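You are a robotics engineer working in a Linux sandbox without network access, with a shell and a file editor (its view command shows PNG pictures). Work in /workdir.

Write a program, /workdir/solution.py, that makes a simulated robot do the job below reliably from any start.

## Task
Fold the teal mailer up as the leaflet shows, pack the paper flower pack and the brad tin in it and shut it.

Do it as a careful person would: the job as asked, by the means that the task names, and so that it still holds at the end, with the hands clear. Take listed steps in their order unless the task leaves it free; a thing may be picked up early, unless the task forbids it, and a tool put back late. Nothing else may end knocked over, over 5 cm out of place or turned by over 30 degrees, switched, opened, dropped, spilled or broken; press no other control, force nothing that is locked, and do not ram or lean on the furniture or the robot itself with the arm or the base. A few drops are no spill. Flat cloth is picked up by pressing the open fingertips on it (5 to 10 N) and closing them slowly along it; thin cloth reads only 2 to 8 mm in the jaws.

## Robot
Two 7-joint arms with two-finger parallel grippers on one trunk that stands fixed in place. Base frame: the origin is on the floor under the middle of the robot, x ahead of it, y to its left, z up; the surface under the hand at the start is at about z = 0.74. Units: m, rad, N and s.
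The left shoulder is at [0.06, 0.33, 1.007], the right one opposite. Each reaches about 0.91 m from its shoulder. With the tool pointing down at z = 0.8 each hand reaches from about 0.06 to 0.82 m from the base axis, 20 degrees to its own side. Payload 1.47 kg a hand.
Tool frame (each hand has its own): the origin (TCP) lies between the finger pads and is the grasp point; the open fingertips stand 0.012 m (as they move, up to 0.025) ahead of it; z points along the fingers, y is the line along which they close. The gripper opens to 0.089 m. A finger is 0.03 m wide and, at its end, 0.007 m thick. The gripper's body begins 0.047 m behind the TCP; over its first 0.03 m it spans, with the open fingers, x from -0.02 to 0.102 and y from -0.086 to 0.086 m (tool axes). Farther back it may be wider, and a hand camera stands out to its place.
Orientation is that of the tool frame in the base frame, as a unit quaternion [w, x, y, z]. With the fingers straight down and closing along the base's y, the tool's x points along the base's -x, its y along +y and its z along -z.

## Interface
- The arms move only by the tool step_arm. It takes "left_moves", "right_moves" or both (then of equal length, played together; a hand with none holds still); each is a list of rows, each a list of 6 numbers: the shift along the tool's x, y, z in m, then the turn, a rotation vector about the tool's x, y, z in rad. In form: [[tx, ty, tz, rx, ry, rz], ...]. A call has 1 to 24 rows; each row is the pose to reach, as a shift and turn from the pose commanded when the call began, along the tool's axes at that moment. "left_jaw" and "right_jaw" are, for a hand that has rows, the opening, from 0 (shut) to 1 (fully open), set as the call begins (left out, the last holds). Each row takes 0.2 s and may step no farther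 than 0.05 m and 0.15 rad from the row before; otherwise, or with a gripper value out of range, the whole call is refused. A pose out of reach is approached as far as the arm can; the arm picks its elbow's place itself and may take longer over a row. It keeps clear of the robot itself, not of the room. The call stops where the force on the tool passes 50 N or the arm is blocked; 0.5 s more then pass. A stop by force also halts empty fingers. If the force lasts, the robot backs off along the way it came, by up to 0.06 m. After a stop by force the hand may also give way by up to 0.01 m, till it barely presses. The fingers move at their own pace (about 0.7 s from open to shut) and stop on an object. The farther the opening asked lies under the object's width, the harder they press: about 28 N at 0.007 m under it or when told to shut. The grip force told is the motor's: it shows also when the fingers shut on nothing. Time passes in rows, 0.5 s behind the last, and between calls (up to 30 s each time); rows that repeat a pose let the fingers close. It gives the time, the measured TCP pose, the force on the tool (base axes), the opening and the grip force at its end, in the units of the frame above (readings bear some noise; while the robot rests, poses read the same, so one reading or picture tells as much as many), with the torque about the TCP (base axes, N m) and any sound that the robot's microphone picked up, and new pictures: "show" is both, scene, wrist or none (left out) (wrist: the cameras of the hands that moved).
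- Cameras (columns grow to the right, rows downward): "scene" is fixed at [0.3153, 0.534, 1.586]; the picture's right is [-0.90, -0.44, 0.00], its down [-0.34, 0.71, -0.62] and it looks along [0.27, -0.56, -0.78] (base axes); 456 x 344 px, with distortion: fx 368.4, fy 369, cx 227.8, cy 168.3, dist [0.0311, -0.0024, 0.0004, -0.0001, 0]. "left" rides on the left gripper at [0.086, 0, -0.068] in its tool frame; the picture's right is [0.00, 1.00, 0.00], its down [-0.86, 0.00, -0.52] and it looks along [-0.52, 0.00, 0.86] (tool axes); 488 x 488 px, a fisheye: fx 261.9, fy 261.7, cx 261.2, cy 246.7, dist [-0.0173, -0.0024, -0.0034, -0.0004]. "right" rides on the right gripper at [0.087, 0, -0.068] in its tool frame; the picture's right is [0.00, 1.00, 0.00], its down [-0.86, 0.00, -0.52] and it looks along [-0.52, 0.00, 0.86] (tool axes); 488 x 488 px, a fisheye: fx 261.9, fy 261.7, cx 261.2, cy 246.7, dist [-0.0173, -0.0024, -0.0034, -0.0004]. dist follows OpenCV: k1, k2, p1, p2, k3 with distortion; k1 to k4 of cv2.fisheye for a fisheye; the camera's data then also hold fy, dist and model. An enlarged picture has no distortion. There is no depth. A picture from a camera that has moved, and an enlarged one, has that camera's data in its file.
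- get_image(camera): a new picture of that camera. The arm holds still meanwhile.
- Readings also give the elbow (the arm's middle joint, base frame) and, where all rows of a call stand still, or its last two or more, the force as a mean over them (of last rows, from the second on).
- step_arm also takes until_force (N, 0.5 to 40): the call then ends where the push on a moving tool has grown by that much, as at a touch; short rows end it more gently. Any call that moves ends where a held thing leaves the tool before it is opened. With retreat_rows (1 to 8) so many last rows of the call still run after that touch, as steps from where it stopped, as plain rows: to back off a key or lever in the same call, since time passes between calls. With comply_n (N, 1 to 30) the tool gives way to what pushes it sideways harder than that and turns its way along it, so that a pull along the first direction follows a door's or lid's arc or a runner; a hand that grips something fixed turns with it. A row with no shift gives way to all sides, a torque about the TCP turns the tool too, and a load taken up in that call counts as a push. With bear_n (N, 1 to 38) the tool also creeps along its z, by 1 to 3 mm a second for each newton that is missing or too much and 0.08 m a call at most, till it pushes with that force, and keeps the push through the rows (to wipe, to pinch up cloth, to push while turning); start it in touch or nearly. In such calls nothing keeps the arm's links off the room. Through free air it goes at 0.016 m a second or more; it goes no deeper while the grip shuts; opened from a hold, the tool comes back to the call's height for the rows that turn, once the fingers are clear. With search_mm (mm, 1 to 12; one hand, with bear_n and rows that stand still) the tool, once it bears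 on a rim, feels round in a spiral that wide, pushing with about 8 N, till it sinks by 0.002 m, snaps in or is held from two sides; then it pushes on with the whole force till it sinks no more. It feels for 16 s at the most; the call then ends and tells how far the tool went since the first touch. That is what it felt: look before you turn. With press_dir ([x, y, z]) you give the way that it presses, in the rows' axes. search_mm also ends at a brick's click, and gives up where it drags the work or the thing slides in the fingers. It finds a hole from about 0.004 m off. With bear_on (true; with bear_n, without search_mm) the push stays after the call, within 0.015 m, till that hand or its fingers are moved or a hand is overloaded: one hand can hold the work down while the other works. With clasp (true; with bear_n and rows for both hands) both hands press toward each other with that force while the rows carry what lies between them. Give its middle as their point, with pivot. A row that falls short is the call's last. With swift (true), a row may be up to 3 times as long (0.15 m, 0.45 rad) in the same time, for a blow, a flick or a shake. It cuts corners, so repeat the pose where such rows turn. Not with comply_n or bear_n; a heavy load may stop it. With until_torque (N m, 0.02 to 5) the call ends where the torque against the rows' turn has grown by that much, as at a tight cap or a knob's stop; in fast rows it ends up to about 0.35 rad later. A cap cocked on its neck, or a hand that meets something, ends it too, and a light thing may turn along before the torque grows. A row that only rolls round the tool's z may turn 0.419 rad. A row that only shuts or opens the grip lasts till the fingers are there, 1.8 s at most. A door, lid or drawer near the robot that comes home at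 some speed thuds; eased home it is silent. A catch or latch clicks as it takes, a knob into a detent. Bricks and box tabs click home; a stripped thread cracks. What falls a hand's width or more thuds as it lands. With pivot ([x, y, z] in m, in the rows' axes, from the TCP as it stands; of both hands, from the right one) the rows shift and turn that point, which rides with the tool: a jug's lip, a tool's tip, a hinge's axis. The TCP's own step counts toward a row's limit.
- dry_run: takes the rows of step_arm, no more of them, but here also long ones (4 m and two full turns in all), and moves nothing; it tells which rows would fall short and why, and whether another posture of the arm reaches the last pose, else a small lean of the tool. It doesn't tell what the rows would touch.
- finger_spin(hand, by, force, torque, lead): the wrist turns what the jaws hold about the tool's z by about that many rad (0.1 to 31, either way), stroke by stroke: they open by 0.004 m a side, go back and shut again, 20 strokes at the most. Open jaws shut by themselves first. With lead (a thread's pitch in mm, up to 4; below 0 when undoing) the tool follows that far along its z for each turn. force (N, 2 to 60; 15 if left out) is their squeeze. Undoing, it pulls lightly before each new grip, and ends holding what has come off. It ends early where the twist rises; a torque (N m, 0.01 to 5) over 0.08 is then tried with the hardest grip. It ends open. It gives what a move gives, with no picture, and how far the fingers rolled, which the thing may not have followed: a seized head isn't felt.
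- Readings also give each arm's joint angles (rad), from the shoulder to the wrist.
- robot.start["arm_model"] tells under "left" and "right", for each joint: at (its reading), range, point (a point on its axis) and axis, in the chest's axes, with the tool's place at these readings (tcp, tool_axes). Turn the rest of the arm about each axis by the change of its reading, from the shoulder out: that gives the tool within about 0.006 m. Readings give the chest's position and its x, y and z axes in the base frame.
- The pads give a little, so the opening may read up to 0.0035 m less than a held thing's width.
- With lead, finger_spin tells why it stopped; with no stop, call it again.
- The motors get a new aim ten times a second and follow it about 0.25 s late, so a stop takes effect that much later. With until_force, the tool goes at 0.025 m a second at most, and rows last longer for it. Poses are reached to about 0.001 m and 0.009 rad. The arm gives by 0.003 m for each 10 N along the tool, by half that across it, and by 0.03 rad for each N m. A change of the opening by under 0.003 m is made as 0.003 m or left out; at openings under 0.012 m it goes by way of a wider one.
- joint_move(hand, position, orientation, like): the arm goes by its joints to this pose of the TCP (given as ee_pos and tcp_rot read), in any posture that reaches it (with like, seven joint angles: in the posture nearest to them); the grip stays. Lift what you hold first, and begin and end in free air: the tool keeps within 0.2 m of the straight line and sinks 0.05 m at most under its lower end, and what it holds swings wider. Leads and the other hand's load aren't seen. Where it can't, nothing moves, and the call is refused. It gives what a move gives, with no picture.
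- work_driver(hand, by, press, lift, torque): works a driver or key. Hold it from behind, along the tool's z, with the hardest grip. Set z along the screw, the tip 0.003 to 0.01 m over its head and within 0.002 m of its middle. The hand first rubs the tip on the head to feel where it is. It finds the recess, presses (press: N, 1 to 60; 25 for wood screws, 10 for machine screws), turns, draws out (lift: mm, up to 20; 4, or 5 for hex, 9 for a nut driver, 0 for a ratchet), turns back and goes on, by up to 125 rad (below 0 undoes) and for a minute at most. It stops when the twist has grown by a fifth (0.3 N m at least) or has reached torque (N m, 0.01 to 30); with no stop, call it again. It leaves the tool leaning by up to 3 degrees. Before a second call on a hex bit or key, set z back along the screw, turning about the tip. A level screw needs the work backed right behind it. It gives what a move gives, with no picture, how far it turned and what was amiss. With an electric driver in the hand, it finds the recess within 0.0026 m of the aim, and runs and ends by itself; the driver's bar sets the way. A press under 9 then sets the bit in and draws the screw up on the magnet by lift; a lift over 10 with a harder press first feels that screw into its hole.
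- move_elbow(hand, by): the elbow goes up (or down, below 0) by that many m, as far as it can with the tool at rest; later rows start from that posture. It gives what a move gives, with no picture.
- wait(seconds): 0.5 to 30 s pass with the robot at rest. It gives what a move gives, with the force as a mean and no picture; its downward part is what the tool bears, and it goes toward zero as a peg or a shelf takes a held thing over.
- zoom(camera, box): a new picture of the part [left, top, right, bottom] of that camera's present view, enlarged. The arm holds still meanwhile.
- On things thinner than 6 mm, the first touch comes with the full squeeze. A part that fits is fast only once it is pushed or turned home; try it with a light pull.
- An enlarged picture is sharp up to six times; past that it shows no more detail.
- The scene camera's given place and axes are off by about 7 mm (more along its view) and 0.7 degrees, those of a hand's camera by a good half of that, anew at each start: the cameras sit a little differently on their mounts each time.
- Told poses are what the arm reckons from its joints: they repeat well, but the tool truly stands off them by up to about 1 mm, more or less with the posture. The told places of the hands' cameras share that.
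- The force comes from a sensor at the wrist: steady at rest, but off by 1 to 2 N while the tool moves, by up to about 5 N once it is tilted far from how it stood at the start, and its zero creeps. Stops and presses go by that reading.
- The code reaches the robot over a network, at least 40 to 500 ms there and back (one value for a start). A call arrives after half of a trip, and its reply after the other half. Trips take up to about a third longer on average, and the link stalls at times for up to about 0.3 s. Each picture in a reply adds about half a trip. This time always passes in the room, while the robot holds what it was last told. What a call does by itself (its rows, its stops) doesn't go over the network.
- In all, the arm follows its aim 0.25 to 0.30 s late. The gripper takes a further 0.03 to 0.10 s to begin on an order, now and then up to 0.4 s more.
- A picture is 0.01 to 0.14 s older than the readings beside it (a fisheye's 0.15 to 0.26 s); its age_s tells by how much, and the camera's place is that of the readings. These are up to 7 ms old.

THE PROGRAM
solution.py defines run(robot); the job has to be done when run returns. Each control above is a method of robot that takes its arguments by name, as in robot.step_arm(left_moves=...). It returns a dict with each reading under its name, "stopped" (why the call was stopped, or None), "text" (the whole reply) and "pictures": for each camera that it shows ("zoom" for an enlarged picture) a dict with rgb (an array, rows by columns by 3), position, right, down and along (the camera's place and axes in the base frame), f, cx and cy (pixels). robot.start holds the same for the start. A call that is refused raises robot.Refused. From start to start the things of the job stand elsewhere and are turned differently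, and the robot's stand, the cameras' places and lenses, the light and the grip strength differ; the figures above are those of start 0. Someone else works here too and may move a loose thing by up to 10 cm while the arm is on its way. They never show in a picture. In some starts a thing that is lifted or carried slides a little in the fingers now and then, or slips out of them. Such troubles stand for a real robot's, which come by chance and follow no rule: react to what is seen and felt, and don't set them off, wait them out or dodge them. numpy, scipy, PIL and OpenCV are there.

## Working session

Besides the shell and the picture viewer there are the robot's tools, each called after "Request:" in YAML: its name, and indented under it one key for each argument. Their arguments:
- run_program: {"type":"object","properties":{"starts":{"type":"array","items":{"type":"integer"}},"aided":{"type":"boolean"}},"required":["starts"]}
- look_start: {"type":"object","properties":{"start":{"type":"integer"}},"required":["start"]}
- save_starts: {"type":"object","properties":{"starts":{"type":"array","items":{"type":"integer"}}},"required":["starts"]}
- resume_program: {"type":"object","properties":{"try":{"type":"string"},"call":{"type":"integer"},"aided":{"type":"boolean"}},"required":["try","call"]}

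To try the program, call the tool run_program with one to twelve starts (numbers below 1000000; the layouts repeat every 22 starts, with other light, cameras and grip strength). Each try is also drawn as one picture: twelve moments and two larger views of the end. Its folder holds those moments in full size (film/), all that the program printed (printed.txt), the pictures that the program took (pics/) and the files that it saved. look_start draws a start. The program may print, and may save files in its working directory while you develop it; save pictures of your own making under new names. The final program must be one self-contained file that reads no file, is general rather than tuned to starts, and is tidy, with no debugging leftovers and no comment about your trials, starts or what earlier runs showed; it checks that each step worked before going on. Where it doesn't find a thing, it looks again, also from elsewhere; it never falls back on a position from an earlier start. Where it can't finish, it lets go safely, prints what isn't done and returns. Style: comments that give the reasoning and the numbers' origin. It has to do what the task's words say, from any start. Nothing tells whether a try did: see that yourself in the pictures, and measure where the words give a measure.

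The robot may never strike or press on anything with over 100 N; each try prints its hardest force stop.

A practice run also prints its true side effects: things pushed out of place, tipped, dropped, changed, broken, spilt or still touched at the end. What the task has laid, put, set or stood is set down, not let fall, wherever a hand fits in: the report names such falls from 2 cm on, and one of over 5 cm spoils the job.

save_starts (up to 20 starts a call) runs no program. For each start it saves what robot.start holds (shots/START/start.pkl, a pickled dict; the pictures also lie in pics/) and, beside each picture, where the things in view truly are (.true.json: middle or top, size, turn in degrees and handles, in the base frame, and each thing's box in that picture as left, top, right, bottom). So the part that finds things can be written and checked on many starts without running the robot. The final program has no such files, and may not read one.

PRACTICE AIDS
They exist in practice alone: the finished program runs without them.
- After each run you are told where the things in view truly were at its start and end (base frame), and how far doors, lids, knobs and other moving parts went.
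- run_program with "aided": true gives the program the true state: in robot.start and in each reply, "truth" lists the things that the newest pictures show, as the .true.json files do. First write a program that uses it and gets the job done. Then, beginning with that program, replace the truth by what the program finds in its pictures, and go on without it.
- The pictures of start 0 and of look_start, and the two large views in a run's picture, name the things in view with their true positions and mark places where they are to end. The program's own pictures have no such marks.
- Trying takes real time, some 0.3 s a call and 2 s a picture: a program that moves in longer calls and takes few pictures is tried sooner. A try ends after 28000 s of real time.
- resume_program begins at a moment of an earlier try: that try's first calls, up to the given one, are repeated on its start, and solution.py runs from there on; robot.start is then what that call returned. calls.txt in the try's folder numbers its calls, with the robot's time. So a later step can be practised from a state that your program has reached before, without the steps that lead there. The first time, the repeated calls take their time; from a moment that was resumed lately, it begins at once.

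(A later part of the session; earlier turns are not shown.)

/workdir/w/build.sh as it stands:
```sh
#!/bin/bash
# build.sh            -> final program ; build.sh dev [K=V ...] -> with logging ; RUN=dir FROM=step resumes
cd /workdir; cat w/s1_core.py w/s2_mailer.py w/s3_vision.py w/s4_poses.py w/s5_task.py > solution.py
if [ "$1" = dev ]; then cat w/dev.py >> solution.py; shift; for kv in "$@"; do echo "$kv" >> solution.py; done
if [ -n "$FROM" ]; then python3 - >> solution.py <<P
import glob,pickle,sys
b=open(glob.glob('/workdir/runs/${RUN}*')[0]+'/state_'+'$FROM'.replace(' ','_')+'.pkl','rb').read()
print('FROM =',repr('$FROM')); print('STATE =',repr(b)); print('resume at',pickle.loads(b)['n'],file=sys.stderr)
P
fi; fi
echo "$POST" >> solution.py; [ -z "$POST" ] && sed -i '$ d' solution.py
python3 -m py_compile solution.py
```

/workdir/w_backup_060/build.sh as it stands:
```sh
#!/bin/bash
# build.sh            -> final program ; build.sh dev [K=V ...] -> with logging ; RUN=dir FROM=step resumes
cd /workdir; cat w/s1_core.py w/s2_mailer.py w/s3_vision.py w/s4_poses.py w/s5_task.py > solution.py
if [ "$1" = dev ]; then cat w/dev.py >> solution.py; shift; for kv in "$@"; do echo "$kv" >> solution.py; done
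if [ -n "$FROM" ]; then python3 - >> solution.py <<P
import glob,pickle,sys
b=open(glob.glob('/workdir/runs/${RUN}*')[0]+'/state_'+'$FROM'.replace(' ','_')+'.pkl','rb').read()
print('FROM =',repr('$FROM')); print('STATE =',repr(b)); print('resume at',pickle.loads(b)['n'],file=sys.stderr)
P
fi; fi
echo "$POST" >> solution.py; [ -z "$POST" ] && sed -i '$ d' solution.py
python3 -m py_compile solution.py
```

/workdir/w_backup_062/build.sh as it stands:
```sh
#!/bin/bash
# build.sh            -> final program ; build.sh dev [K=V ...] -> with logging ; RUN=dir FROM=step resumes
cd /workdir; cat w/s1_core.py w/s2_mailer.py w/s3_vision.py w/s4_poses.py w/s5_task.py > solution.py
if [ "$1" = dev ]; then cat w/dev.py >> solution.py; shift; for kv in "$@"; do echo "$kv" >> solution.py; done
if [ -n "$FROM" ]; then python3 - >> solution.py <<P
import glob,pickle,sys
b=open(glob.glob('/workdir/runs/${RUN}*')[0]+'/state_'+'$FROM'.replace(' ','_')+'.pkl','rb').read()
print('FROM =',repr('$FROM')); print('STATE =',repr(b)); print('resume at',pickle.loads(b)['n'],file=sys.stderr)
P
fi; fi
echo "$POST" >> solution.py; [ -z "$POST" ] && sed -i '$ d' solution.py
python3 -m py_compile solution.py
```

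Request:
run_program:
  starts: [101,202,303,404,505,606,707,808,909,1010,1111,1212]
  aided: false

```text
start 101: the program ran to its end; ended at 1026 s after 507 calls; force stops 0; side effects: none; picture: runs/063_start101/film.png
truly, at the start (base frame, m): teal mailer middle [0.536, -0.007, 0.741], turned -84.0 degrees; paper flower pack middle [0.558, 0.322, 0.749], turned 82.0 degrees; teal mailer inside top [0.54, -0.007, 0.743], turned -84.0 degrees; brad tin middle [0.56, -0.358, 0.749], turned 81.0 degrees; teal mailer right front ear middle [0.465, -0.124, 0.741], turned to -0.0 degrees (shut 90.0, open 0.0); teal mailer right inner wall middle [0.556, -0.192, 0.741], turned to 0.0 degrees (shut 90.0, open 0.0); teal mailer right wall top middle [0.552, -0.159, 0.741], turned to 0.0 degrees (shut 90.0, open 0.0); teal mailer right outer wall middle [0.549, -0.125, 0.741], turned to -0.0 degrees (shut 90.0, open 0.0); teal mailer front wall middle [0.453, -0.016, 0.741], turned to 0.0 degrees (shut 90.0, open 0.0); teal mailer left inner wall middle [0.516, 0.178, 0.741], turned to 0.0 degrees (shut 90.0, open 0.0); teal mailer left wall top middle [0.519, 0.145, 0.741], turned to 0.0 degrees (shut 90.0, open 0.0); teal mailer left front ear middle [0.442, 0.092, 0.741], turned to -0.0 degrees (shut 90.0, open 0.0); teal mailer left outer wall middle [0.523, 0.111, 0.741], turned to -0.0 degrees (shut 90.0, open 0.0); teal mailer right back ear middle [0.63, -0.106, 0.741], turned to 0.0 degrees (shut 90.0, open 0.0); teal mailer left back ear middle [0.606, 0.11, 0.741], turned to 0.0 degrees (shut 90.0, open 0.0); teal mailer back wall middle [0.62, 0.002, 0.741], turned to -0.0 degrees (shut 90.0, open 0.0)
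truly, at the end (base frame, m): teal mailer right wall top middle [0.495, -0.086, 0.803], turned to 90.0 degrees (shut 90.0, open 0.0); teal mailer left wall top middle [0.491, 0.084, 0.803], turned to 89.9 degrees (shut 90.0, open 0.0); teal mailer right outer wall middle [0.495, -0.09, 0.772], turned to 89.5 degrees (shut 90.0, open 0.0); teal mailer left outer wall middle [0.491, 0.087, 0.772], turned to 89.5 degrees (shut 90.0, open 0.0); teal mailer right lid wing middle [0.495, -0.078, 0.779], turned to 88.9 degrees (shut 90.0, open 0.0); teal mailer left lid wing middle [0.491, 0.076, 0.779], turned to 88.9 degrees (shut 90.0, open 0.0); teal mailer right inner wall middle [0.495, -0.082, 0.773], turned to 89.3 degrees (shut 90.0, open 0.0); teal mailer left inner wall middle [0.491, 0.08, 0.773], turned to 89.5 degrees (shut 90.0, open 0.0); teal mailer lid middle [0.493, -0.001, 0.802], turned to 89.5 degrees (shut 90.0, open 0.0); teal mailer back wall middle [0.546, 0.0, 0.772], turned to 91.3 degrees (shut 90.0, open 0.0); teal mailer front wall middle [0.439, -0.002, 0.772], turned to 89.1 degrees (shut 90.0, open 0.0)
truly, parts that move: teal mailer right front ear turns from 90 (shut) to 0 (open) degrees: -0 at the start, -0 to 172 on the way, 89.5 at the end; teal mailer right inner wall turns from 90 (shut) to 0 (open) degrees: 0 at the start, 0 to 99 on the way, 89.3 at the end; teal mailer right wall top turns from 90 (shut) to 0 (open) degrees: 0 at the start, 0 to 99.1 on the way, 90 at the end; teal mailer right outer wall turns from 90 (shut) to 0 (open) degrees: -0 at the start, -0 to 90.4 on the way, 89.5 at the end; teal mailer front wall turns from 90 (shut) to 0 (open) degrees: 0 at the start, -0.1 to 91.4 on the way, 89.1 at the end; teal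 mailer left inner wall turns from 90 (shut) to 0 (open) degrees: 0 at the start, 0 to 109.8 on the way, 89.5 at the end; teal mailer left wall top turns from 90 (shut) to 0 (open) degrees: 0 at the start, 0 to 99.2 on the way, 89.9 at the end; teal mailer left front ear turns from 90 (shut) to 0 (open) degrees: -0 at the start, -0.1 to 172 on the way, 89.5 at the end

start 202: the program ran to its end; ended at 1140 s after 542 calls; force stops 0; side effects: none; picture: runs/063_start202/film.png
truly, at the start (base frame, m): teal mailer middle [0.553, -0.062, 0.741], turned -104.0 degrees; paper flower pack middle [0.612, 0.23, 0.749], turned 126.0 degrees; teal mailer inside top [0.557, -0.063, 0.743], turned -104.0 degrees; brad tin middle [0.639, -0.376, 0.749], turned -65.0 degrees; teal mailer left front ear middle [0.499, 0.063, 0.741], turned to -0.0 degrees (shut 90.0, open 0.0); teal mailer left wall top middle [0.59, 0.086, 0.741], turned to 0.0 degrees (shut 90.0, open 0.0); teal mailer left outer wall middle [0.582, 0.054, 0.741], turned to -0.0 degrees (shut 90.0, open 0.0); teal mailer left inner wall middle [0.599, 0.119, 0.741], turned to 0.0 degrees (shut 90.0, open 0.0); teal mailer front wall middle [0.472, -0.041, 0.741], turned to 0.0 degrees (shut 90.0, open 0.0); teal mailer left back ear middle [0.66, 0.023, 0.741], turned to 0.0 degrees (shut 90.0, open 0.0); teal mailer right front ear middle [0.446, -0.147, 0.741], turned to -0.0 degrees (shut 90.0, open 0.0); teal mailer back wall middle [0.635, -0.082, 0.741], turned to -0.0 degrees (shut 90.0, open 0.0); teal mailer right inner wall middle [0.508, -0.242, 0.741], turned to 0.0 degrees (shut 90.0, open 0.0); teal mailer right wall top middle [0.516, -0.21, 0.741], turned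 to 0.0 degrees (shut 90.0, open 0.0); teal mailer right outer wall middle [0.524, -0.177, 0.741], turned to -0.0 degrees (shut 90.0, open 0.0); teal mailer left lid wing middle [0.739, -0.006, 0.741], turned to 0.0 degrees (shut 90.0, open 0.0)
truly, at the end (base frame, m): teal mailer right wall top middle [0.506, -0.086, 0.803], turned to 90.4 degrees (shut 90.0, open 0.0); teal mailer left wall top middle [0.504, 0.084, 0.803], turned to 87.1 degrees (shut 90.0, open 0.0); teal mailer right outer wall middle [0.506, -0.09, 0.772], turned to 89.5 degrees (shut 90.0, open 0.0); teal mailer left outer wall middle [0.504, 0.087, 0.772], turned to 89.6 degrees (shut 90.0, open 0.0); teal mailer right lid wing middle [0.506, -0.079, 0.779], turned to 88.9 degrees (shut 90.0, open 0.0); teal mailer left lid wing middle [0.505, 0.076, 0.779], turned to 88.9 degrees (shut 90.0, open 0.0); teal mailer right inner wall middle [0.506, -0.083, 0.772], turned to 89.0 degrees (shut 90.0, open 0.0); teal mailer left inner wall middle [0.504, 0.08, 0.773], turned to 92.2 degrees (shut 90.0, open 0.0); teal mailer lid middle [0.505, -0.001, 0.802], turned to 89.5 degrees (shut 90.0, open 0.0); teal mailer back wall middle [0.558, -0.001, 0.772], turned to 91.3 degrees (shut 90.0, open 0.0); teal mailer front wall middle [0.451, -0.002, 0.772], turned to 89.1 degrees (shut 90.0, open 0.0)
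truly, parts that move: teal mailer left front ear turns from 90 (shut) to 0 (open) degrees: -0 at the start, -0.1 to 172 on the way, 89.5 at the end; teal mailer left wall top turns from 90 (shut) to 0 (open) degrees: 0 at the start, 0 to 99.1 on the way, 87.1 at the end; teal mailer left outer wall turns from 90 (shut) to 0 (open) degrees: -0 at the start, -1.4 to 90.4 on the way, 89.6 at the end; teal mailer left inner wall turns from 90 (shut) to 0 (open) degrees: 0 at the start, 0 to 109.8 on the way, 92.2 at the end; teal mailer front wall turns from 90 (shut) to 0 (open) degrees: 0 at the start, 0 to 95.3 on the way, 89.1 at the end; teal mailer left back ear turns from 90 (shut) to 0 (open) degrees: 0 at the start, -0.3 to 172 on the way, 89.5 at the end; teal mailer right front ear turns from 90 (shut) to 0 (open) degrees: -0 at the start, -0 to 172 on the way, 89.5 at the end; teal mailer back wall turns from 90 (shut) to 0 (open) degrees: -0 at the start, -1.1 to 136.9 on the way, 91.3 at the end
front wall up: the paper flower pack isn't where it was
front wall up: the paper flower pack isn't where it was

start 303: the program ran to its end; ended at 1098 s after 563 calls; force stops 0; side effects: none; picture: runs/063_start303/film.png
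truly, at the start (base frame, m): teal mailer middle [0.565, -0.209, 0.741], turned -72.0 degrees; paper flower pack middle [0.541, 0.163, 0.749], turned 57.0 degrees; teal mailer inside top [0.568, -0.208, 0.743], turned -72.0 degrees; brad tin middle [0.546, -0.395, 0.749], turned -18.0 degrees; teal mailer left inner wall middle [0.508, -0.032, 0.741], turned to 0.0 degrees (shut 90.0, open 0.0); teal mailer left wall top middle [0.518, -0.063, 0.741], turned to 0.0 degrees (shut 90.0, open 0.0); teal mailer left outer wall middle [0.528, -0.096, 0.741], turned to -0.0 degrees (shut 90.0, open 0.0); teal mailer left front ear middle [0.453, -0.131, 0.741], turned to -0.0 degrees (shut 90.0, open 0.0); teal mailer left back ear middle [0.61, -0.08, 0.741], turned to 0.0 degrees (shut 90.0, open 0.0); teal mailer right front ear middle [0.519, -0.337, 0.741], turned to -0.0 degrees (shut 90.0, open 0.0); teal mailer front wall middle [0.485, -0.234, 0.741], turned to 0.0 degrees (shut 90.0, open 0.0); teal mailer left lid wing middle [0.693, -0.063, 0.741], turned to 0.0 degrees (shut 90.0, open 0.0); teal mailer right outer wall middle [0.601, -0.322, 0.741], turned to -0.0 degrees (shut 90.0, open 0.0); teal mailer right wall top middle [0.611, -0.354, 0.741], turned to 0.0 degrees (shut 90.0, open 0.0); teal mailer back wall middle [0.645, -0.183, 0.741], turned to -0.0 degrees (shut 90.0, open 0.0); teal mailer right inner wall middle [0.621, -0.386, 0.741], turned to 0.0 degrees (shut 90.0, open 0.0)
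truly, at the end (base frame, m): teal mailer right wall top middle [0.524, -0.091, 0.803], turned to 88.7 degrees (shut 90.0, open 0.0); teal mailer left wall top middle [0.488, 0.075, 0.802], turned to 92.2 degrees (shut 90.0, open 0.0); teal mailer right outer wall middle [0.524, -0.095, 0.772], turned to 89.5 degrees (shut 90.0, open 0.0); teal mailer right lid wing middle [0.522, -0.084, 0.779], turned to 88.9 degrees (shut 90.0, open 0.0); teal mailer right inner wall middle [0.523, -0.088, 0.773], turned to 90.7 degrees (shut 90.0, open 0.0); teal mailer left outer wall middle [0.487, 0.078, 0.772], turned to 89.6 degrees (shut 90.0, open 0.0); teal mailer left lid wing middle [0.49, 0.068, 0.779], turned to 88.9 degrees (shut 90.0, open 0.0); teal mailer left inner wall middle [0.489, 0.071, 0.772], turned to 87.1 degrees (shut 90.0, open 0.0); teal mailer lid middle [0.506, -0.008, 0.802], turned to 89.8 degrees (shut 90.0, open 0.0); teal mailer tuck flap middle [0.456, -0.019, 0.774], turned to 89.8 degrees (shut 90.0, open 0.0); teal mailer front wall middle [0.453, -0.019, 0.772], turned to 89.1 degrees (shut 90.0, open 0.0); teal mailer back wall middle [0.557, 0.003, 0.772], turned to 91.2 degrees (shut 90.0, open 0.0)
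truly, parts that move: teal mailer left inner wall turns from 90 (shut) to 0 (open) degrees: 0 at the start, 0 to 108.3 on the way, 87.1 at the end; teal mailer left wall top turns from 90 (shut) to 0 (open) degrees: 0 at the start, 0 to 98.8 on the way, 92.2 at the end; teal mailer left outer wall turns from 90 (shut) to 0 (open) degrees: -0 at the start, -1.3 to 90.4 on the way, 89.6 at the end; teal mailer left front ear turns from 90 (shut) to 0 (open) degrees: -0 at the start, -0.1 to 172 on the way, 89.5 at the end; teal mailer left back ear turns from 90 (shut) to 0 (open) degrees: 0 at the start, -0.5 to 172 on the way, 89.5 at the end; teal mailer right front ear turns from 90 (shut) to 0 (open) degrees: -0 at the start, -0 to 172 on the way, 89.5 at the end; teal mailer front wall turns from 90 (shut) to 0 (open) degrees: 0 at the start, -1.3 to 91.2 on the way, 89.1 at the end; teal mailer left lid wing turns from 90 (shut) to 0 (open) degrees: 0 at the start, -0.3 to 91.9 on the way, 88.9 at the end
flap tucked in: the right jaws hold 0.0 mm instead of 2.8

start 404: the program ran to its end; ended at 935 s after 510 calls; force stops 0; side effects: none; picture: runs/063_start404/film.png
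truly, at the start (base frame, m): teal mailer middle [0.51, -0.024, 0.741], turned -82.0 degrees; paper flower pack middle [0.509, 0.353, 0.749], turned -17.0 degrees; teal mailer inside top [0.514, -0.024, 0.743], turned -82.0 degrees; brad tin middle [0.579, -0.311, 0.749], turned 151.0 degrees; teal mailer left inner wall middle [0.485, 0.16, 0.741], turned to 0.0 degrees (shut 90.0, open 0.0); teal mailer left wall top middle [0.49, 0.127, 0.741], turned to 0.0 degrees (shut 90.0, open 0.0); teal mailer left outer wall middle [0.494, 0.094, 0.741], turned to -0.0 degrees (shut 90.0, open 0.0); teal mailer left front ear middle [0.414, 0.072, 0.741], turned to -0.0 degrees (shut 90.0, open 0.0); teal mailer left back ear middle [0.577, 0.094, 0.741], turned to 0.0 degrees (shut 90.0, open 0.0); teal mailer right front ear middle [0.442, -0.143, 0.741], turned to -0.0 degrees (shut 90.0, open 0.0); teal mailer right wall top middle [0.53, -0.176, 0.741], turned to 0.0 degrees (shut 90.0, open 0.0); teal mailer right inner wall middle [0.535, -0.209, 0.741], turned to 0.0 degrees (shut 90.0, open 0.0); teal mailer right outer wall middle [0.526, -0.142, 0.741], turned to -0.0 degrees (shut 90.0, open 0.0); teal mailer front wall middle [0.427, -0.035, 0.741], turned to 0.0 degrees (shut 90.0, open 0.0); teal mailer left lid wing middle [0.662, 0.097, 0.741], turned to 0.0 degrees (shut 90.0, open 0.0); teal mailer back wall middle [0.593, -0.013, 0.741], turned to -0.0 degrees (shut 90.0, open 0.0)
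truly, at the end (base frame, m): teal mailer right wall top middle [0.496, -0.087, 0.803], turned to 90.1 degrees (shut 90.0, open 0.0); teal mailer left wall top middle [0.493, 0.084, 0.803], turned to 87.8 degrees (shut 90.0, open 0.0); teal mailer right outer wall middle [0.496, -0.09, 0.772], turned to 89.5 degrees (shut 90.0, open 0.0); teal mailer right lid wing middle [0.496, -0.079, 0.779], turned to 88.9 degrees (shut 90.0, open 0.0); teal mailer left outer wall middle [0.493, 0.087, 0.772], turned to 89.5 degrees (shut 90.0, open 0.0); teal mailer right inner wall middle [0.496, -0.083, 0.773], turned to 89.3 degrees (shut 90.0, open 0.0); teal mailer left lid wing middle [0.494, 0.076, 0.779], turned to 88.9 degrees (shut 90.0, open 0.0); teal mailer left inner wall middle [0.493, 0.08, 0.773], turned to 91.5 degrees (shut 90.0, open 0.0); teal mailer lid middle [0.495, -0.001, 0.801], turned to 89.9 degrees (shut 90.0, open 0.0); teal mailer back wall middle [0.547, -0.001, 0.772], turned to 91.2 degrees (shut 90.0, open 0.0); teal mailer front wall middle [0.441, -0.002, 0.772], turned to 89.1 degrees (shut 90.0, open 0.0)
truly, parts that move: teal mailer left inner wall turns from 90 (shut) to 0 (open) degrees: 0 at the start, 0 to 99.2 on the way, 91.5 at the end; teal mailer left wall top turns from 90 (shut) to 0 (open) degrees: 0 at the start, 0 to 99 on the way, 87.8 at the end; teal mailer left outer wall turns from 90 (shut) to 0 (open) degrees: -0 at the start, -1.5 to 90.4 on the way, 89.5 at the end; teal mailer left front ear turns from 90 (shut) to 0 (open) degrees: -0 at the start, -0.1 to 172 on the way, 89.5 at the end; teal mailer left back ear turns from 90 (shut) to 0 (open) degrees: 0 at the start, -0.3 to 172 on the way, 89.5 at the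 end; teal mailer right front ear turns from 90 (shut) to 0 (open) degrees: -0 at the start, -0 to 172 on the way, 89.5 at the end; teal mailer right wall top turns from 90 (shut) to 0 (open) degrees: 0 at the start, 0 to 99.3 on the way, 90.1 at the end; teal mailer right inner wall turns from 90 (shut) to 0 (open) degrees: 0 at the start, 0 to 101 on the way, 89.3 at the end

start 505: the program ran to its end; ended at 1075 s after 608 calls; force stops 0; side effects: none; picture: runs/063_start505/film.png
truly, at the start (base frame, m): teal mailer middle [0.531, -0.203, 0.741], turned -129.0 degrees; paper flower pack middle [0.49, 0.183, 0.749], turned 43.0 degrees; teal mailer inside top [0.534, -0.206, 0.743], turned -129.0 degrees; brad tin middle [0.563, -0.444, 0.749], turned 137.0 degrees; teal mailer right wall top middle [0.435, -0.322, 0.741], turned to 0.0 degrees (shut 90.0, open 0.0); teal mailer right inner wall middle [0.414, -0.348, 0.741], turned to 0.0 degrees (shut 90.0, open 0.0); teal mailer right outer wall middle [0.456, -0.296, 0.741], turned to -0.0 degrees (shut 90.0, open 0.0); teal mailer right front ear middle [0.398, -0.236, 0.741], turned to -0.0 degrees (shut 90.0, open 0.0); teal mailer right back ear middle [0.527, -0.339, 0.741], turned to 0.0 degrees (shut 90.0, open 0.0); teal mailer front wall middle [0.466, -0.151, 0.741], turned to 0.0 degrees (shut 90.0, open 0.0); teal mailer right lid wing middle [0.598, -0.385, 0.741], turned to 0.0 degrees (shut 90.0, open 0.0); teal mailer back wall middle [0.596, -0.256, 0.741], turned to -0.0 degrees (shut 90.0, open 0.0); teal mailer left front ear middle [0.534, -0.067, 0.741], turned to -0.0 degrees (shut 90.0, open 0.0); teal mailer lid middle [0.66, -0.308, 0.741], turned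 to -0.0 degrees (shut 90.0, open 0.0); teal mailer left outer wall middle [0.605, -0.111, 0.741], turned to -0.0 degrees (shut 90.0, open 0.0); teal mailer left wall top middle [0.627, -0.084, 0.741], turned to 0.0 degrees (shut 90.0, open 0.0)
truly, at the end (base frame, m): teal mailer right wall top middle [0.496, -0.086, 0.803], turned to 88.1 degrees (shut 90.0, open 0.0); teal mailer left wall top middle [0.496, 0.085, 0.803], turned to 88.9 degrees (shut 90.0, open 0.0); teal mailer right outer wall middle [0.496, -0.089, 0.772], turned to 89.5 degrees (shut 90.0, open 0.0); teal mailer left outer wall middle [0.496, 0.088, 0.772], turned to 89.5 degrees (shut 90.0, open 0.0); teal mailer right lid wing middle [0.497, -0.078, 0.778], turned to 88.9 degrees (shut 90.0, open 0.0); teal mailer left lid wing middle [0.497, 0.077, 0.778], turned to 89.0 degrees (shut 90.0, open 0.0); teal mailer right inner wall middle [0.496, -0.082, 0.773], turned to 91.2 degrees (shut 90.0, open 0.0); teal mailer left inner wall middle [0.496, 0.081, 0.773], turned to 90.5 degrees (shut 90.0, open 0.0); teal mailer lid middle [0.496, 0.0, 0.801], turned to 90.7 degrees (shut 90.0, open 0.0); teal mailer back wall middle [0.549, 0.0, 0.772], turned to 91.3 degrees (shut 90.0, open 0.0); teal mailer front wall middle [0.442, -0.001, 0.772], turned to 89.1 degrees (shut 90.0, open 0.0)
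truly, parts that move: teal mailer right wall top turns from 90 (shut) to 0 (open) degrees: 0 at the start, 0 to 99.2 on the way, 88.1 at the end; teal mailer right inner wall turns from 90 (shut) to 0 (open) degrees: 0 at the start, 0 to 109.5 on the way, 91.2 at the end; teal mailer right outer wall turns from 90 (shut) to 0 (open) degrees: -0 at the start, -0 to 90.4 on the way, 89.5 at the end; teal mailer right front ear turns from 90 (shut) to 0 (open) degrees: -0 at the start, -0 to 172 on the way, 89.5 at the end; teal mailer right back ear turns from 90 (shut) to 0 (open) degrees: 0 at the start, 0 to 172 on the way, 89.5 at the end; teal mailer front wall turns from 90 (shut) to 0 (open) degrees: 0 at the start, -0.3 to 91 on the way, 89.1 at the end; teal mailer right lid wing turns from 90 (shut) to 0 (open) degrees: 0 at the start, 0 to 91.4 on the way, 88.9 at the end; teal mailer back wall turns from 90 (shut) to 0 (open) degrees: -0 at the start, -0 to 136.7 on the way, 91.3 at the end
brad tin packed: stopped in row 16 (right hand): the held thing left the tool; the commanded pose is now the measured one

start 606: the program ran to its end; ended at 931 s after 490 calls; force stops 0; side effects: none; picture: runs/063_start606/film.png
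truly, at the start (base frame, m): teal mailer middle [0.595, -0.079, 0.741], turned -94.0 degrees; paper flower pack middle [0.592, 0.265, 0.749], turned -92.0 degrees; teal mailer inside top [0.599, -0.08, 0.743], turned -94.0 degrees; brad tin middle [0.676, -0.352, 0.749], turned -164.0 degrees; teal mailer left front ear middle [0.52, 0.034, 0.741], turned to -0.0 degrees (shut 90.0, open 0.0); teal mailer left inner wall middle [0.607, 0.106, 0.741], turned to 0.0 degrees (shut 90.0, open 0.0); teal mailer left wall top middle [0.605, 0.073, 0.741], turned to 0.0 degrees (shut 90.0, open 0.0); teal mailer left outer wall middle [0.603, 0.039, 0.741], turned to -0.0 degrees (shut 90.0, open 0.0); teal mailer front wall middle [0.512, -0.074, 0.741], turned to 0.0 degrees (shut 90.0, open 0.0); teal mailer left back ear middle [0.685, 0.024, 0.741], turned to 0.0 degrees (shut 90.0, open 0.0); teal mailer right front ear middle [0.506, -0.183, 0.741], turned to -0.0 degrees (shut 90.0, open 0.0); teal mailer back wall middle [0.679, -0.085, 0.741], turned to -0.0 degrees (shut 90.0, open 0.0); teal mailer left lid wing middle [0.768, 0.01, 0.741], turned to 0.0 degrees (shut 90.0, open 0.0); teal mailer right outer wall middle [0.588, -0.198, 0.741], turned to -0.0 degrees (shut 90.0, open 0.0)
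truly, at the end (base frame, m): teal mailer right wall top middle [0.508, -0.086, 0.802], turned to 90.6 degrees (shut 90.0, open 0.0); teal mailer left wall top middle [0.506, 0.085, 0.802], turned to 92.5 degrees (shut 90.0, open 0.0); teal mailer right outer wall middle [0.508, -0.089, 0.772], turned to 89.5 degrees (shut 90.0, open 0.0); teal mailer left outer wall middle [0.506, 0.088, 0.772], turned to 89.6 degrees (shut 90.0, open 0.0); teal mailer right lid wing middle [0.508, -0.078, 0.779], turned to 88.9 degrees (shut 90.0, open 0.0); teal mailer left lid wing middle [0.507, 0.077, 0.779], turned to 88.9 degrees (shut 90.0, open 0.0); teal mailer right inner wall middle [0.508, -0.082, 0.772], turned to 88.7 degrees (shut 90.0, open 0.0); teal mailer left inner wall middle [0.506, 0.081, 0.772], turned to 86.8 degrees (shut 90.0, open 0.0); teal mailer lid middle [0.507, 0.0, 0.802], turned to 89.8 degrees (shut 90.0, open 0.0); teal mailer back wall middle [0.56, 0.0, 0.772], turned to 91.3 degrees (shut 90.0, open 0.0); teal mailer front wall middle [0.453, -0.001, 0.772], turned to 89.1 degrees (shut 90.0, open 0.0)
truly, parts that move: teal mailer left front ear turns from 90 (shut) to 0 (open) degrees: -0 at the start, -0 to 172 on the way, 89.5 at the end; teal mailer left inner wall turns from 90 (shut) to 0 (open) degrees: 0 at the start, 0 to 108.4 on the way, 86.8 at the end; teal mailer left wall top turns from 90 (shut) to 0 (open) degrees: 0 at the start, 0 to 99.1 on the way, 92.5 at the end; teal mailer left outer wall turns from 90 (shut) to 0 (open) degrees: -0 at the start, -1 to 90.4 on the way, 89.6 at the end; teal mailer front wall turns from 90 (shut) to 0 (open) degrees: 0 at the start, -0.1 to 94.1 on the way, 89.1 at the end; teal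 mailer left back ear turns from 90 (shut) to 0 (open) degrees: 0 at the start, -0.5 to 172 on the way, 89.5 at the end; teal mailer right front ear turns from 90 (shut) to 0 (open) degrees: -0 at the start, -0 to 172 on the way, 89.5 at the end; teal mailer back wall turns from 90 (shut) to 0 (open) degrees: -0 at the start, -0.9 to 136.7 on the way, 91.3 at the end

start 707: the program ran to its end; ended at 777 s after 433 calls; force stops 0; side effects: none; picture: runs/063_start707/film.png
truly, at the start (base frame, m): teal mailer middle [0.556, -0.163, 0.741], turned -101.0 degrees; paper flower pack middle [0.634, 0.274, 0.749], turned -11.0 degrees; teal mailer inside top [0.56, -0.164, 0.743], turned -101.0 degrees; brad tin middle [0.655, -0.373, 0.749], turned 40.0 degrees; teal mailer right front ear middle [0.454, -0.254, 0.741], turned to -0.0 degrees (shut 90.0, open 0.0); teal mailer front wall middle [0.474, -0.148, 0.741], turned to 0.0 degrees (shut 90.0, open 0.0); teal mailer right outer wall middle [0.533, -0.28, 0.741], turned to -0.0 degrees (shut 90.0, open 0.0); teal mailer left front ear middle [0.495, -0.041, 0.741], turned to -0.0 degrees (shut 90.0, open 0.0); teal mailer right wall top middle [0.527, -0.314, 0.741], turned to 0.0 degrees (shut 90.0, open 0.0); teal mailer right inner wall middle [0.521, -0.346, 0.741], turned to 0.0 degrees (shut 90.0, open 0.0); teal mailer left inner wall middle [0.591, 0.019, 0.741], turned to 0.0 degrees (shut 90.0, open 0.0); teal mailer left wall top middle [0.585, -0.013, 0.741], turned to 0.0 degrees (shut 90.0, open 0.0); teal mailer left outer wall middle [0.578, -0.046, 0.741], turned to -0.0 degrees (shut 90.0, open 0.0); teal mailer right back ear middle [0.617, -0.285, 0.741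], turned to 0.0 degrees (shut 90.0, open 0.0); teal mailer back wall middle [0.639, -0.179, 0.741], turned to -0.0 degrees (shut 90.0, open 0.0)
truly, at the end (base frame, m): teal mailer middle [0.505, -0.001, 0.741], turned -93.0 degrees; paper flower pack middle [0.641, 0.315, 0.749], turned -120.0 degrees; teal mailer inside top [0.509, -0.001, 0.743], turned -93.0 degrees; brad tin middle [0.655, -0.373, 0.749], turned 40.0 degrees; teal mailer right inner wall middle [0.497, -0.187, 0.742], turned to -0.0 degrees (shut 90.0, open 0.0); teal mailer right lid wing middle [0.609, -0.105, 0.84], turned to 0.4 degrees (shut 90.0, open 0.0); teal mailer left inner wall middle [0.514, 0.185, 0.742], turned to -0.0 degrees (shut 90.0, open 0.0); teal mailer left front ear middle [0.462, 0.087, 0.778], turned to 87.2 degrees (shut 90.0, open 0.0); teal mailer right front ear middle [0.455, -0.084, 0.778], turned to 89.5 degrees (shut 90.0, open 0.0); teal mailer right wall top middle [0.499, -0.154, 0.742], turned to -0.0 degrees (shut 90.0, open 0.0); teal mailer left lid wing middle [0.618, 0.093, 0.84], turned to 0.1 degrees (shut 90.0, open 0.0); teal mailer left wall top middle [0.512, 0.152, 0.742], turned to -0.0 degrees (shut 90.0, open 0.0); teal mailer right back ear middle [0.549, -0.091, 0.778], turned to 82.9 degrees (shut 90.0, open 0.0); teal mailer right outer wall middle [0.5, -0.12, 0.742], turned to 0.1 degrees (shut 90.0, open 0.0); teal mailer left outer wall middle [0.511, 0.118, 0.742], turned to 0.3 degrees (shut 90.0, open 0.0); teal mailer left back ear middle [0.557, 0.082, 0.778], turned to 89.7 degrees (shut 90.0, open 0.0)
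truly, parts that move: teal mailer right front ear turns from 90 (shut) to 0 (open) degrees: -0 at the start, -0 to 172 on the way, 89.5 at the end; teal mailer front wall turns from 90 (shut) to 0 (open) degrees: 0 at the start, -0.1 to 94.6 on the way, 61.1 at the end; teal mailer right outer wall turns from 90 (shut) to 0 (open) degrees: -0 at the start, -0 to 0.7 on the way, 0.1 at the end; teal mailer left front ear turns from 90 (shut) to 0 (open) degrees: -0 at the start, -0.1 to 172 on the way, 87.2 at the end; teal mailer right wall top turns from 90 (shut) to 0 (open) degrees: 0 at the start, 0 to 0 on the way, -0 at the end; teal mailer right inner wall turns from 90 (shut) to 0 (open) degrees: 0 at the start, 0 to 0 on the way, -0 at the end; teal mailer left inner wall turns from 90 (shut) to 0 (open) degrees: 0 at the start, 0 to 0 on the way, -0 at the end; teal mailer left wall top turns from 90 (shut) to 0 (open) degrees: 0 at the start, 0 to 0 on the way, -0 at the end
right side wall locked: the back wall stands -4 degrees off
right side wall locked: the back wall stands -26 degrees off
right side wall locked: the back wall stands -27 degrees off
right side wall locked: the back wall stands -28 degrees off
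Stopped, because 4 tries at 'right side wall locked' didn't work.  Not done: right side wall locked, left side wall locked, paper flower pack packed, brad tin packed, flap creased, flap tucked in, lid shut.

start 808: the program ran to its end; ended at 1217 s after 662 calls; force stops 0; side effects: none; picture: runs/063_start808/film.png
truly, at the start (base frame, m): teal mailer middle [0.554, -0.067, 0.741], turned -101.0 degrees; paper flower pack middle [0.607, 0.25, 0.749], turned -109.0 degrees; teal mailer inside top [0.558, -0.068, 0.743], turned -101.0 degrees; brad tin middle [0.677, -0.317, 0.749], turned -123.0 degrees
truly, at the end (base frame, m): teal mailer left wall top middle [0.511, 0.088, 0.802], turned to 93.3 degrees (shut 90.0, open 0.0); teal mailer right wall top middle [0.515, -0.083, 0.803], turned to 85.7 degrees (shut 90.0, open 0.0); teal mailer left outer wall middle [0.51, 0.091, 0.772], turned to 89.6 degrees (shut 90.0, open 0.0); teal mailer left lid wing middle [0.511, 0.08, 0.779], turned to 88.9 degrees (shut 90.0, open 0.0); teal mailer right outer wall middle [0.515, -0.086, 0.772], turned to 89.6 degrees (shut 90.0, open 0.0); teal mailer left inner wall middle [0.511, 0.084, 0.772], turned to 86.0 degrees (shut 90.0, open 0.0); teal mailer right lid wing middle [0.515, -0.075, 0.779], turned to 88.9 degrees (shut 90.0, open 0.0); teal mailer right inner wall middle [0.514, -0.079, 0.773], turned to 93.6 degrees (shut 90.0, open 0.0); teal mailer lid middle [0.513, 0.003, 0.802], turned to 89.5 degrees (shut 90.0, open 0.0); teal mailer tuck flap middle [0.462, 0.001, 0.774], turned to 90.1 degrees (shut 90.0, open 0.0); teal mailer back wall middle [0.565, 0.004, 0.772], turned to 91.3 degrees (shut 90.0, open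 0.0); teal mailer front wall middle [0.459, 0.001, 0.772], turned to 89.1 degrees (shut 90.0, open 0.0)
truly, parts that move: teal mailer right inner wall turns from 90 (shut) to 0 (open) degrees: 0 at the start, 0 to 109.5 on the way, 93.6 at the end; teal mailer right wall top turns from 90 (shut) to 0 (open) degrees: 0 at the start, 0 to 91.8 on the way, 85.7 at the end; teal mailer right front ear turns from 90 (shut) to 0 (open) degrees: -0 at the start, -0 to 172 on the way, 89.5 at the end; teal mailer right outer wall turns from 90 (shut) to 0 (open) degrees: -0 at the start, -0.1 to 90.5 on the way, 89.6 at the end; teal mailer right back ear turns from 90 (shut) to 0 (open) degrees: 0 at the start, 0 to 172 on the way, 89.5 at the end; teal mailer left inner wall turns from 90 (shut) to 0 (open) degrees: 0 at the start, 0 to 99 on the way, 86 at the end; teal mailer front wall turns from 90 (shut) to 0 (open) degrees: 0 at the start, -0.1 to 95.2 on the way, 89.1 at the end; teal mailer left front ear turns from 90 (shut) to 0 (open) degrees: -0 at the start, -0 to 172 on the way, 89.5 at the end
right side wall locked: the back wall stands -25 degrees off
right side wall locked: the back wall stands -26 degrees off
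right side wall locked: the back wall stands -27 degrees off

start 909: the program ran to its end; ended at 974 s after 505 calls; force stops 0; side effects: none; picture: runs/063_start909/film.png
truly, at the start (base frame, m): teal mailer middle [0.551, -0.014, 0.741], turned -106.0 degrees; paper flower pack middle [0.539, 0.272, 0.749], turned -165.0 degrees; teal mailer inside top [0.555, -0.015, 0.743], turned -106.0 degrees; brad tin middle [0.574, -0.402, 0.749], turned -27.0 degrees; teal mailer right inner wall middle [0.501, -0.193, 0.741], turned to 0.0 degrees (shut 90.0, open 0.0); teal mailer right wall top middle [0.51, -0.161, 0.741], turned to 0.0 degrees (shut 90.0, open 0.0); teal mailer right outer wall middle [0.519, -0.128, 0.741], turned to -0.0 degrees (shut 90.0, open 0.0); teal mailer right front ear middle [0.442, -0.096, 0.741], turned to -0.0 degrees (shut 90.0, open 0.0); teal mailer right back ear middle [0.601, -0.14, 0.741], turned to 0.0 degrees (shut 90.0, open 0.0); teal mailer right lid wing middle [0.685, -0.154, 0.741], turned to 0.0 degrees (shut 90.0, open 0.0); teal mailer front wall middle [0.47, 0.009, 0.741], turned to 0.0 degrees (shut 90.0, open 0.0); teal mailer back wall middle [0.632, -0.036, 0.741], turned to -0.0 degrees (shut 90.0, open 0.0); teal mailer left front ear middle [0.5, 0.113, 0.741], turned to -0.0 degrees (shut 90.0, open 0.0); teal mailer lid middle [0.711, -0.058, 0.741], turned to -0.0 degrees (shut 90.0, open 0.0); teal mailer left wall top middle [0.592, 0.134, 0.741], turned to 0.0 degrees (shut 90.0, open 0.0); teal mailer left outer wall middle [0.583, 0.101, 0.741], turned to -0.0 degrees (shut 90.0, open 0.0)
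truly, at the end (base frame, m): teal mailer right wall top middle [0.496, -0.086, 0.803], turned to 87.4 degrees (shut 90.0, open 0.0); teal mailer left wall top middle [0.493, 0.085, 0.803], turned to 87.3 degrees (shut 90.0, open 0.0); teal mailer right outer wall middle [0.496, -0.089, 0.772], turned to 89.5 degrees (shut 90.0, open 0.0); teal mailer left outer wall middle [0.493, 0.088, 0.772], turned to 89.6 degrees (shut 90.0, open 0.0); teal mailer right lid wing middle [0.497, -0.078, 0.779], turned to 88.9 degrees (shut 90.0, open 0.0); teal mailer left lid wing middle [0.493, 0.077, 0.779], turned to 88.9 degrees (shut 90.0, open 0.0); teal mailer right inner wall middle [0.496, -0.082, 0.773], turned to 92.0 degrees (shut 90.0, open 0.0); teal mailer left inner wall middle [0.493, 0.081, 0.773], turned to 92.0 degrees (shut 90.0, open 0.0); teal mailer lid middle [0.495, -0.001, 0.802], turned to 89.6 degrees (shut 90.0, open 0.0); teal mailer back wall middle [0.548, 0.0, 0.772], turned to 91.3 degrees (shut 90.0, open 0.0); teal mailer tuck flap middle [0.444, -0.002, 0.774], turned to 90.0 degrees (shut 90.0, open 0.0); teal mailer front wall middle [0.441, -0.002, 0.772], turned to 89.1 degrees (shut 90.0, open 0.0); mailer leaflet middle [0.933, -0.13, 0.873], turned -94.0 degrees
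truly, parts that move: teal mailer right inner wall turns from 90 (shut) to 0 (open) degrees: 0 at the start, 0 to 110 on the way, 92 at the end; teal mailer right wall top turns from 90 (shut) to 0 (open) degrees: 0 at the start, 0 to 98.7 on the way, 87.4 at the end; teal mailer right outer wall turns from 90 (shut) to 0 (open) degrees: -0 at the start, -0 to 90.4 on the way, 89.5 at the end; teal mailer right front ear turns from 90 (shut) to 0 (open) degrees: -0 at the start, -0 to 172 on the way, 89.5 at the end; teal mailer right back ear turns from 90 (shut) to 0 (open) degrees: 0 at the start, 0 to 172 on the way, 89.5 at the end; teal mailer right lid wing turns from 90 (shut) to 0 (open) degrees: 0 at the start, 0 to 91.6 on the way, 88.9 at the end; teal mailer front wall turns from 90 (shut) to 0 (open) degrees: 0 at the start, -0.5 to 89.9 on the way, 89.1 at the end; teal mailer back wall turns from 90 (shut) to 0 (open) degrees: -0 at the start, -0 to 136.8 on the way, 91.3 at the end

start 1010: the program ran to its end; ended at 916 s after 507 calls; force stops 0; side effects: none; picture: runs/063_start1010/film.png
truly, at the start (base frame, m): teal mailer middle [0.488, -0.071, 0.741], turned -91.0 degrees; paper flower pack middle [0.5, 0.263, 0.749], turned 114.0 degrees; teal mailer inside top [0.492, -0.071, 0.743], turned -91.0 degrees; brad tin middle [0.573, -0.391, 0.749], turned -13.0 degrees; teal mailer right inner wall middle [0.484, -0.257, 0.741], turned to 0.0 degrees (shut 90.0, open 0.0); teal mailer right wall top middle [0.484, -0.224, 0.741], turned to 0.0 degrees (shut 90.0, open 0.0); teal mailer right back ear middle [0.568, -0.181, 0.741], turned to 0.0 degrees (shut 90.0, open 0.0); teal mailer right outer wall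 middle [0.485, -0.19, 0.741], turned to -0.0 degrees (shut 90.0, open 0.0); teal mailer right lid wing middle [0.652, -0.174, 0.741], turned to 0.0 degrees (shut 90.0, open 0.0); teal mailer left inner wall middle [0.492, 0.115, 0.741], turned to 0.0 degrees (shut 90.0, open 0.0); teal mailer right front ear middle [0.403, -0.178, 0.741], turned to -0.0 degrees (shut 90.0, open 0.0); teal mailer left wall top middle [0.491, 0.082, 0.741], turned to 0.0 degrees (shut 90.0, open 0.0); teal mailer left outer wall middle [0.49, 0.048, 0.741], turned to -0.0 degrees (shut 90.0, open 0.0); teal mailer left front ear middle [0.407, 0.039, 0.741], turned to -0.0 degrees (shut 90.0, open 0.0); teal mailer back wall middle [0.572, -0.073, 0.741], turned to -0.0 degrees (shut 90.0, open 0.0); teal mailer left back ear middle [0.573, 0.036, 0.741], turned to 0.0 degrees (shut 90.0, open 0.0)
truly, at the end (base frame, m): teal mailer left wall top middle [0.491, 0.086, 0.803], turned to 88.4 degrees (shut 90.0, open 0.0); teal mailer right wall top middle [0.494, -0.084, 0.803], turned to 88.8 degrees (shut 90.0, open 0.0); teal mailer left outer wall middle [0.491, 0.089, 0.772], turned to 89.5 degrees (shut 90.0, open 0.0); teal mailer right outer wall middle [0.494, -0.088, 0.772], turned to 89.5 degrees (shut 90.0, open 0.0); teal mailer left lid wing middle [0.492, 0.078, 0.779], turned to 88.9 degrees (shut 90.0, open 0.0); teal mailer right lid wing middle [0.494, -0.077, 0.779], turned to 88.9 degrees (shut 90.0, open 0.0); teal mailer left inner wall middle [0.491, 0.082, 0.773], turned to 91.0 degrees (shut 90.0, open 0.0); teal mailer right inner wall middle [0.494, -0.081, 0.773], turned to 90.5 degrees (shut 90.0, open 0.0); teal mailer lid middle [0.493, 0.001, 0.802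], turned to 89.6 degrees (shut 90.0, open 0.0); teal mailer back wall middle [0.545, 0.001, 0.772], turned to 91.2 degrees (shut 90.0, open 0.0); teal mailer front wall middle [0.438, 0.0, 0.772], turned to 89.1 degrees (shut 90.0, open 0.0); mailer leaflet middle [0.883, -0.026, 0.873], turned -91.0 degrees
truly, parts that move: teal mailer right inner wall turns from 90 (shut) to 0 (open) degrees: 0 at the start, 0 to 109.6 on the way, 90.5 at the end; teal mailer right wall top turns from 90 (shut) to 0 (open) degrees: 0 at the start, 0 to 99.3 on the way, 88.8 at the end; teal mailer right back ear turns from 90 (shut) to 0 (open) degrees: 0 at the start, 0 to 172 on the way, 89.5 at the end; teal mailer right outer wall turns from 90 (shut) to 0 (open) degrees: -0 at the start, -0 to 90.4 on the way, 89.5 at the end; teal mailer right lid wing turns from 90 (shut) to 0 (open) degrees: 0 at the start, 0 to 91.4 on the way, 88.9 at the end; teal mailer left inner wall turns from 90 (shut) to 0 (open) degrees: 0 at the start, 0 to 109.4 on the way, 91 at the end; teal mailer right front ear turns from 90 (shut) to 0 (open) degrees: -0 at the start, -0 to 172 on the way, 89.5 at the end; teal mailer left wall top turns from 90 (shut) to 0 (open) degrees: 0 at the start, 0 to 99.2 on the way, 88.4 at the end

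start 1111: the program ran to its end; ended at 957 s after 554 calls; force stops 0; side effects: none; picture: runs/063_start1111/film.png
truly, at the start (base frame, m): teal mailer middle [0.491, -0.131, 0.741], turned -90.0 degrees; paper flower pack middle [0.538, 0.154, 0.749], turned 13.0 degrees; teal mailer inside top [0.495, -0.131, 0.743], turned -90.0 degrees; brad tin middle [0.531, -0.4, 0.749], turned -105.0 degrees; teal mailer right inner wall middle [0.489, -0.317, 0.741], turned to 0.0 degrees (shut 90.0, open 0.0); teal mailer right wall top middle [0.49, -0.284, 0.741], turned to 0.0 degrees (shut 90.0, open 0.0); teal mailer right outer wall middle [0.49, -0.25, 0.741], turned to -0.0 degrees (shut 90.0, open 0.0); teal mailer right back ear middle [0.573, -0.24, 0.741], turned to 0.0 degrees (shut 90.0, open 0.0); teal mailer left wall top middle [0.492, 0.022, 0.741], turned to 0.0 degrees (shut 90.0, open 0.0); teal mailer left inner wall middle [0.493, 0.055, 0.741], turned to 0.0 degrees (shut 90.0, open 0.0); teal mailer left outer wall middle [0.492, -0.012, 0.741], turned to -0.0 degrees (shut 90.0, open 0.0); teal mailer left back ear middle [0.575, -0.023, 0.741], turned to 0.0 degrees (shut 90.0, open 0.0); teal mailer right front ear middle [0.407, -0.239, 0.741], turned to -0.0 degrees (shut 90.0, open 0.0); teal mailer right lid wing middle [0.657, -0.232, 0.741], turned to 0.0 degrees (shut 90.0, open 0.0); teal mailer left front ear middle [0.409, -0.022, 0.741], turned to -0.0 degrees (shut 90.0, open 0.0); teal mailer left lid wing middle [0.659, -0.033, 0.741], turned to 0.0 degrees (shut 90.0, open 0.0)
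truly, at the end (base frame, m): teal mailer left wall top middle [0.49, 0.087, 0.803], turned to 89.8 degrees (shut 90.0, open 0.0); teal mailer right wall top middle [0.49, -0.083, 0.803], turned to 88.6 degrees (shut 90.0, open 0.0); teal mailer left outer wall middle [0.49, 0.091, 0.772], turned to 89.5 degrees (shut 90.0, open 0.0); teal mailer left lid wing middle [0.49, 0.079, 0.779], turned to 88.9 degrees (shut 90.0, open 0.0); teal mailer right outer wall middle [0.49, -0.086, 0.772], turned to 89.5 degrees (shut 90.0, open 0.0); teal mailer left inner wall middle [0.49, 0.083, 0.773], turned to 89.5 degrees (shut 90.0, open 0.0); teal mailer right lid wing middle [0.49, -0.075, 0.779], turned to 88.9 degrees (shut 90.0, open 0.0); teal mailer right inner wall middle [0.49, -0.079, 0.773], turned to 90.8 degrees (shut 90.0, open 0.0); teal mailer lid middle [0.49, 0.002, 0.802], turned to 89.8 degrees (shut 90.0, open 0.0); teal mailer back wall middle [0.543, 0.002, 0.772], turned to 91.3 degrees (shut 90.0, open 0.0); teal mailer tuck flap middle [0.439, 0.002, 0.774], turned to 89.8 degrees (shut 90.0, open 0.0); teal mailer front wall middle [0.436, 0.002, 0.772], turned to 89.1 degrees (shut 90.0, open 0.0); mailer leaflet middle [0.91, -0.068, 0.873], turned -96.0 degrees
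truly, parts that move: teal mailer right inner wall turns from 90 (shut) to 0 (open) degrees: 0 at the start, 0 to 109.3 on the way, 90.8 at the end; teal mailer right wall top turns from 90 (shut) to 0 (open) degrees: 0 at the start, 0 to 99.1 on the way, 88.6 at the end; teal mailer right outer wall turns from 90 (shut) to 0 (open) degrees: -0 at the start, -0 to 90.4 on the way, 89.5 at the end; teal mailer right back ear turns from 90 (shut) to 0 (open) degrees: 0 at the start, -0.1 to 172 on the way, 89.5 at the end; teal mailer left wall top turns from 90 (shut) to 0 (open) degrees: 0 at the start, 0 to 99.2 on the way, 89.8 at the end; teal mailer left inner wall turns from 90 (shut) to 0 (open) degrees: 0 at the start, 0 to 108.6 on the way, 89.5 at the end; teal mailer left outer wall turns from 90 (shut) to 0 (open) degrees: -0 at the start, -1.1 to 90.4 on the way, 89.5 at the end; teal mailer left back ear turns from 90 (shut) to 0 (open) degrees: 0 at the start, -0.3 to 172 on the way, 89.5 at the end
flap tucked in: stopped in row 2 (left hand): the force on the tool changed by as much as was asked; the commanded pose now lies on the row's line, as far along as the tool got

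start 1212: the program ran to its end; ended at 950 s after 521 calls; force stops 0; side effects: none; picture: runs/063_start1212/film.png
truly, at the start (base frame, m): teal mailer middle [0.536, -0.095, 0.741], turned -91.0 degrees; paper flower pack middle [0.587, 0.312, 0.749], turned -121.0 degrees; teal mailer inside top [0.54, -0.095, 0.743], turned -91.0 degrees; brad tin middle [0.602, -0.366, 0.749], turned 33.0 degrees; teal mailer left inner wall middle [0.54, 0.091, 0.741], turned to 0.0 degrees (shut 90.0, open 0.0); teal mailer left front ear middle [0.456, 0.015, 0.741], turned to -0.0 degrees (shut 90.0, open 0.0); teal mailer left wall top middle [0.539, 0.057, 0.741], turned to 0.0 degrees (shut 90.0, open 0.0); teal mailer left outer wall middle [0.538, 0.024, 0.741], turned to -0.0 degrees (shut 90.0, open 0.0); teal mailer right front ear middle [0.451, -0.202, 0.741], turned to -0.0 degrees (shut 90.0, open 0.0); teal mailer right wall top middle [0.532, -0.248, 0.741], turned to 0.0 degrees (shut 90.0, open 0.0); teal mailer right inner wall middle [0.531, -0.281, 0.741], turned to 0.0 degrees (shut 90.0, open 0.0); teal mailer right outer wall middle [0.533, -0.214, 0.741], turned to -0.0 degrees (shut 90.0, open 0.0); teal mailer left back ear middle [0.621, 0.011, 0.741], turned to 0.0 degrees (shut 90.0, open 0.0); teal mailer front wall middle [0.452, -0.093, 0.741], turned to 0.0 degrees (shut 90.0, open 0.0); teal mailer right back ear middle [0.616, -0.206, 0.741], turned to 0.0 degrees (shut 90.0, open 0.0); teal mailer back wall middle [0.62, -0.097, 0.741], turned to -0.0 degrees (shut 90.0, open 0.0)
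truly, at the end (base frame, m): teal mailer right wall top middle [0.495, -0.086, 0.803], turned to 88.0 degrees (shut 90.0, open 0.0); teal mailer left wall top middle [0.494, 0.085, 0.802], turned to 90.6 degrees (shut 90.0, open 0.0); teal mailer right outer wall middle [0.495, -0.089, 0.772], turned to 89.5 degrees (shut 90.0, open 0.0); teal mailer left outer wall middle [0.494, 0.088, 0.772], turned to 89.5 degrees (shut 90.0, open 0.0); teal mailer right lid wing middle [0.496, -0.078, 0.779], turned to 88.9 degrees (shut 90.0, open 0.0); teal mailer left lid wing middle [0.494, 0.077, 0.779], turned to 88.9 degrees (shut 90.0, open 0.0); teal mailer right inner wall middle [0.495, -0.082, 0.773], turned to 91.4 degrees (shut 90.0, open 0.0); teal mailer left inner wall middle [0.494, 0.081, 0.772], turned to 88.8 degrees (shut 90.0, open 0.0); teal mailer lid middle [0.495, -0.001, 0.801], turned to 90.1 degrees (shut 90.0, open 0.0); teal mailer back wall middle [0.547, 0.0, 0.772], turned to 91.2 degrees (shut 90.0, open 0.0); teal mailer front wall middle [0.441, -0.001, 0.772], turned to 89.1 degrees (shut 90.0, open 0.0)
truly, parts that move: teal mailer left inner wall turns from 90 (shut) to 0 (open) degrees: 0 at the start, 0 to 109.2 on the way, 88.8 at the end; teal mailer left front ear turns from 90 (shut) to 0 (open) degrees: -0 at the start, -0.3 to 172 on the way, 89.5 at the end; teal mailer left wall top turns from 90 (shut) to 0 (open) degrees: 0 at the start, 0 to 99.2 on the way, 90.6 at the end; teal mailer left outer wall turns from 90 (shut) to 0 (open) degrees: -0 at the start, -1.2 to 90.4 on the way, 89.5 at the end; teal mailer right front ear turns from 90 (shut) to 0 (open) degrees: -0 at the start, -0 to 172 on the way, 89.5 at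 the end; teal mailer right wall top turns from 90 (shut) to 0 (open) degrees: 0 at the start, 0 to 99.1 on the way, 88 at the end; teal mailer right inner wall turns from 90 (shut) to 0 (open) degrees: 0 at the start, 0 to 108.8 on the way, 91.4 at the end; teal mailer right outer wall turns from 90 (shut) to 0 (open) degrees: -0 at the start, -0 to 90.4 on the way, 89.5 at the end
```

```bash
cd /workdir; cp solution.py w/plain_063.py; w/build.sh dev
```

```text
(no output)
```

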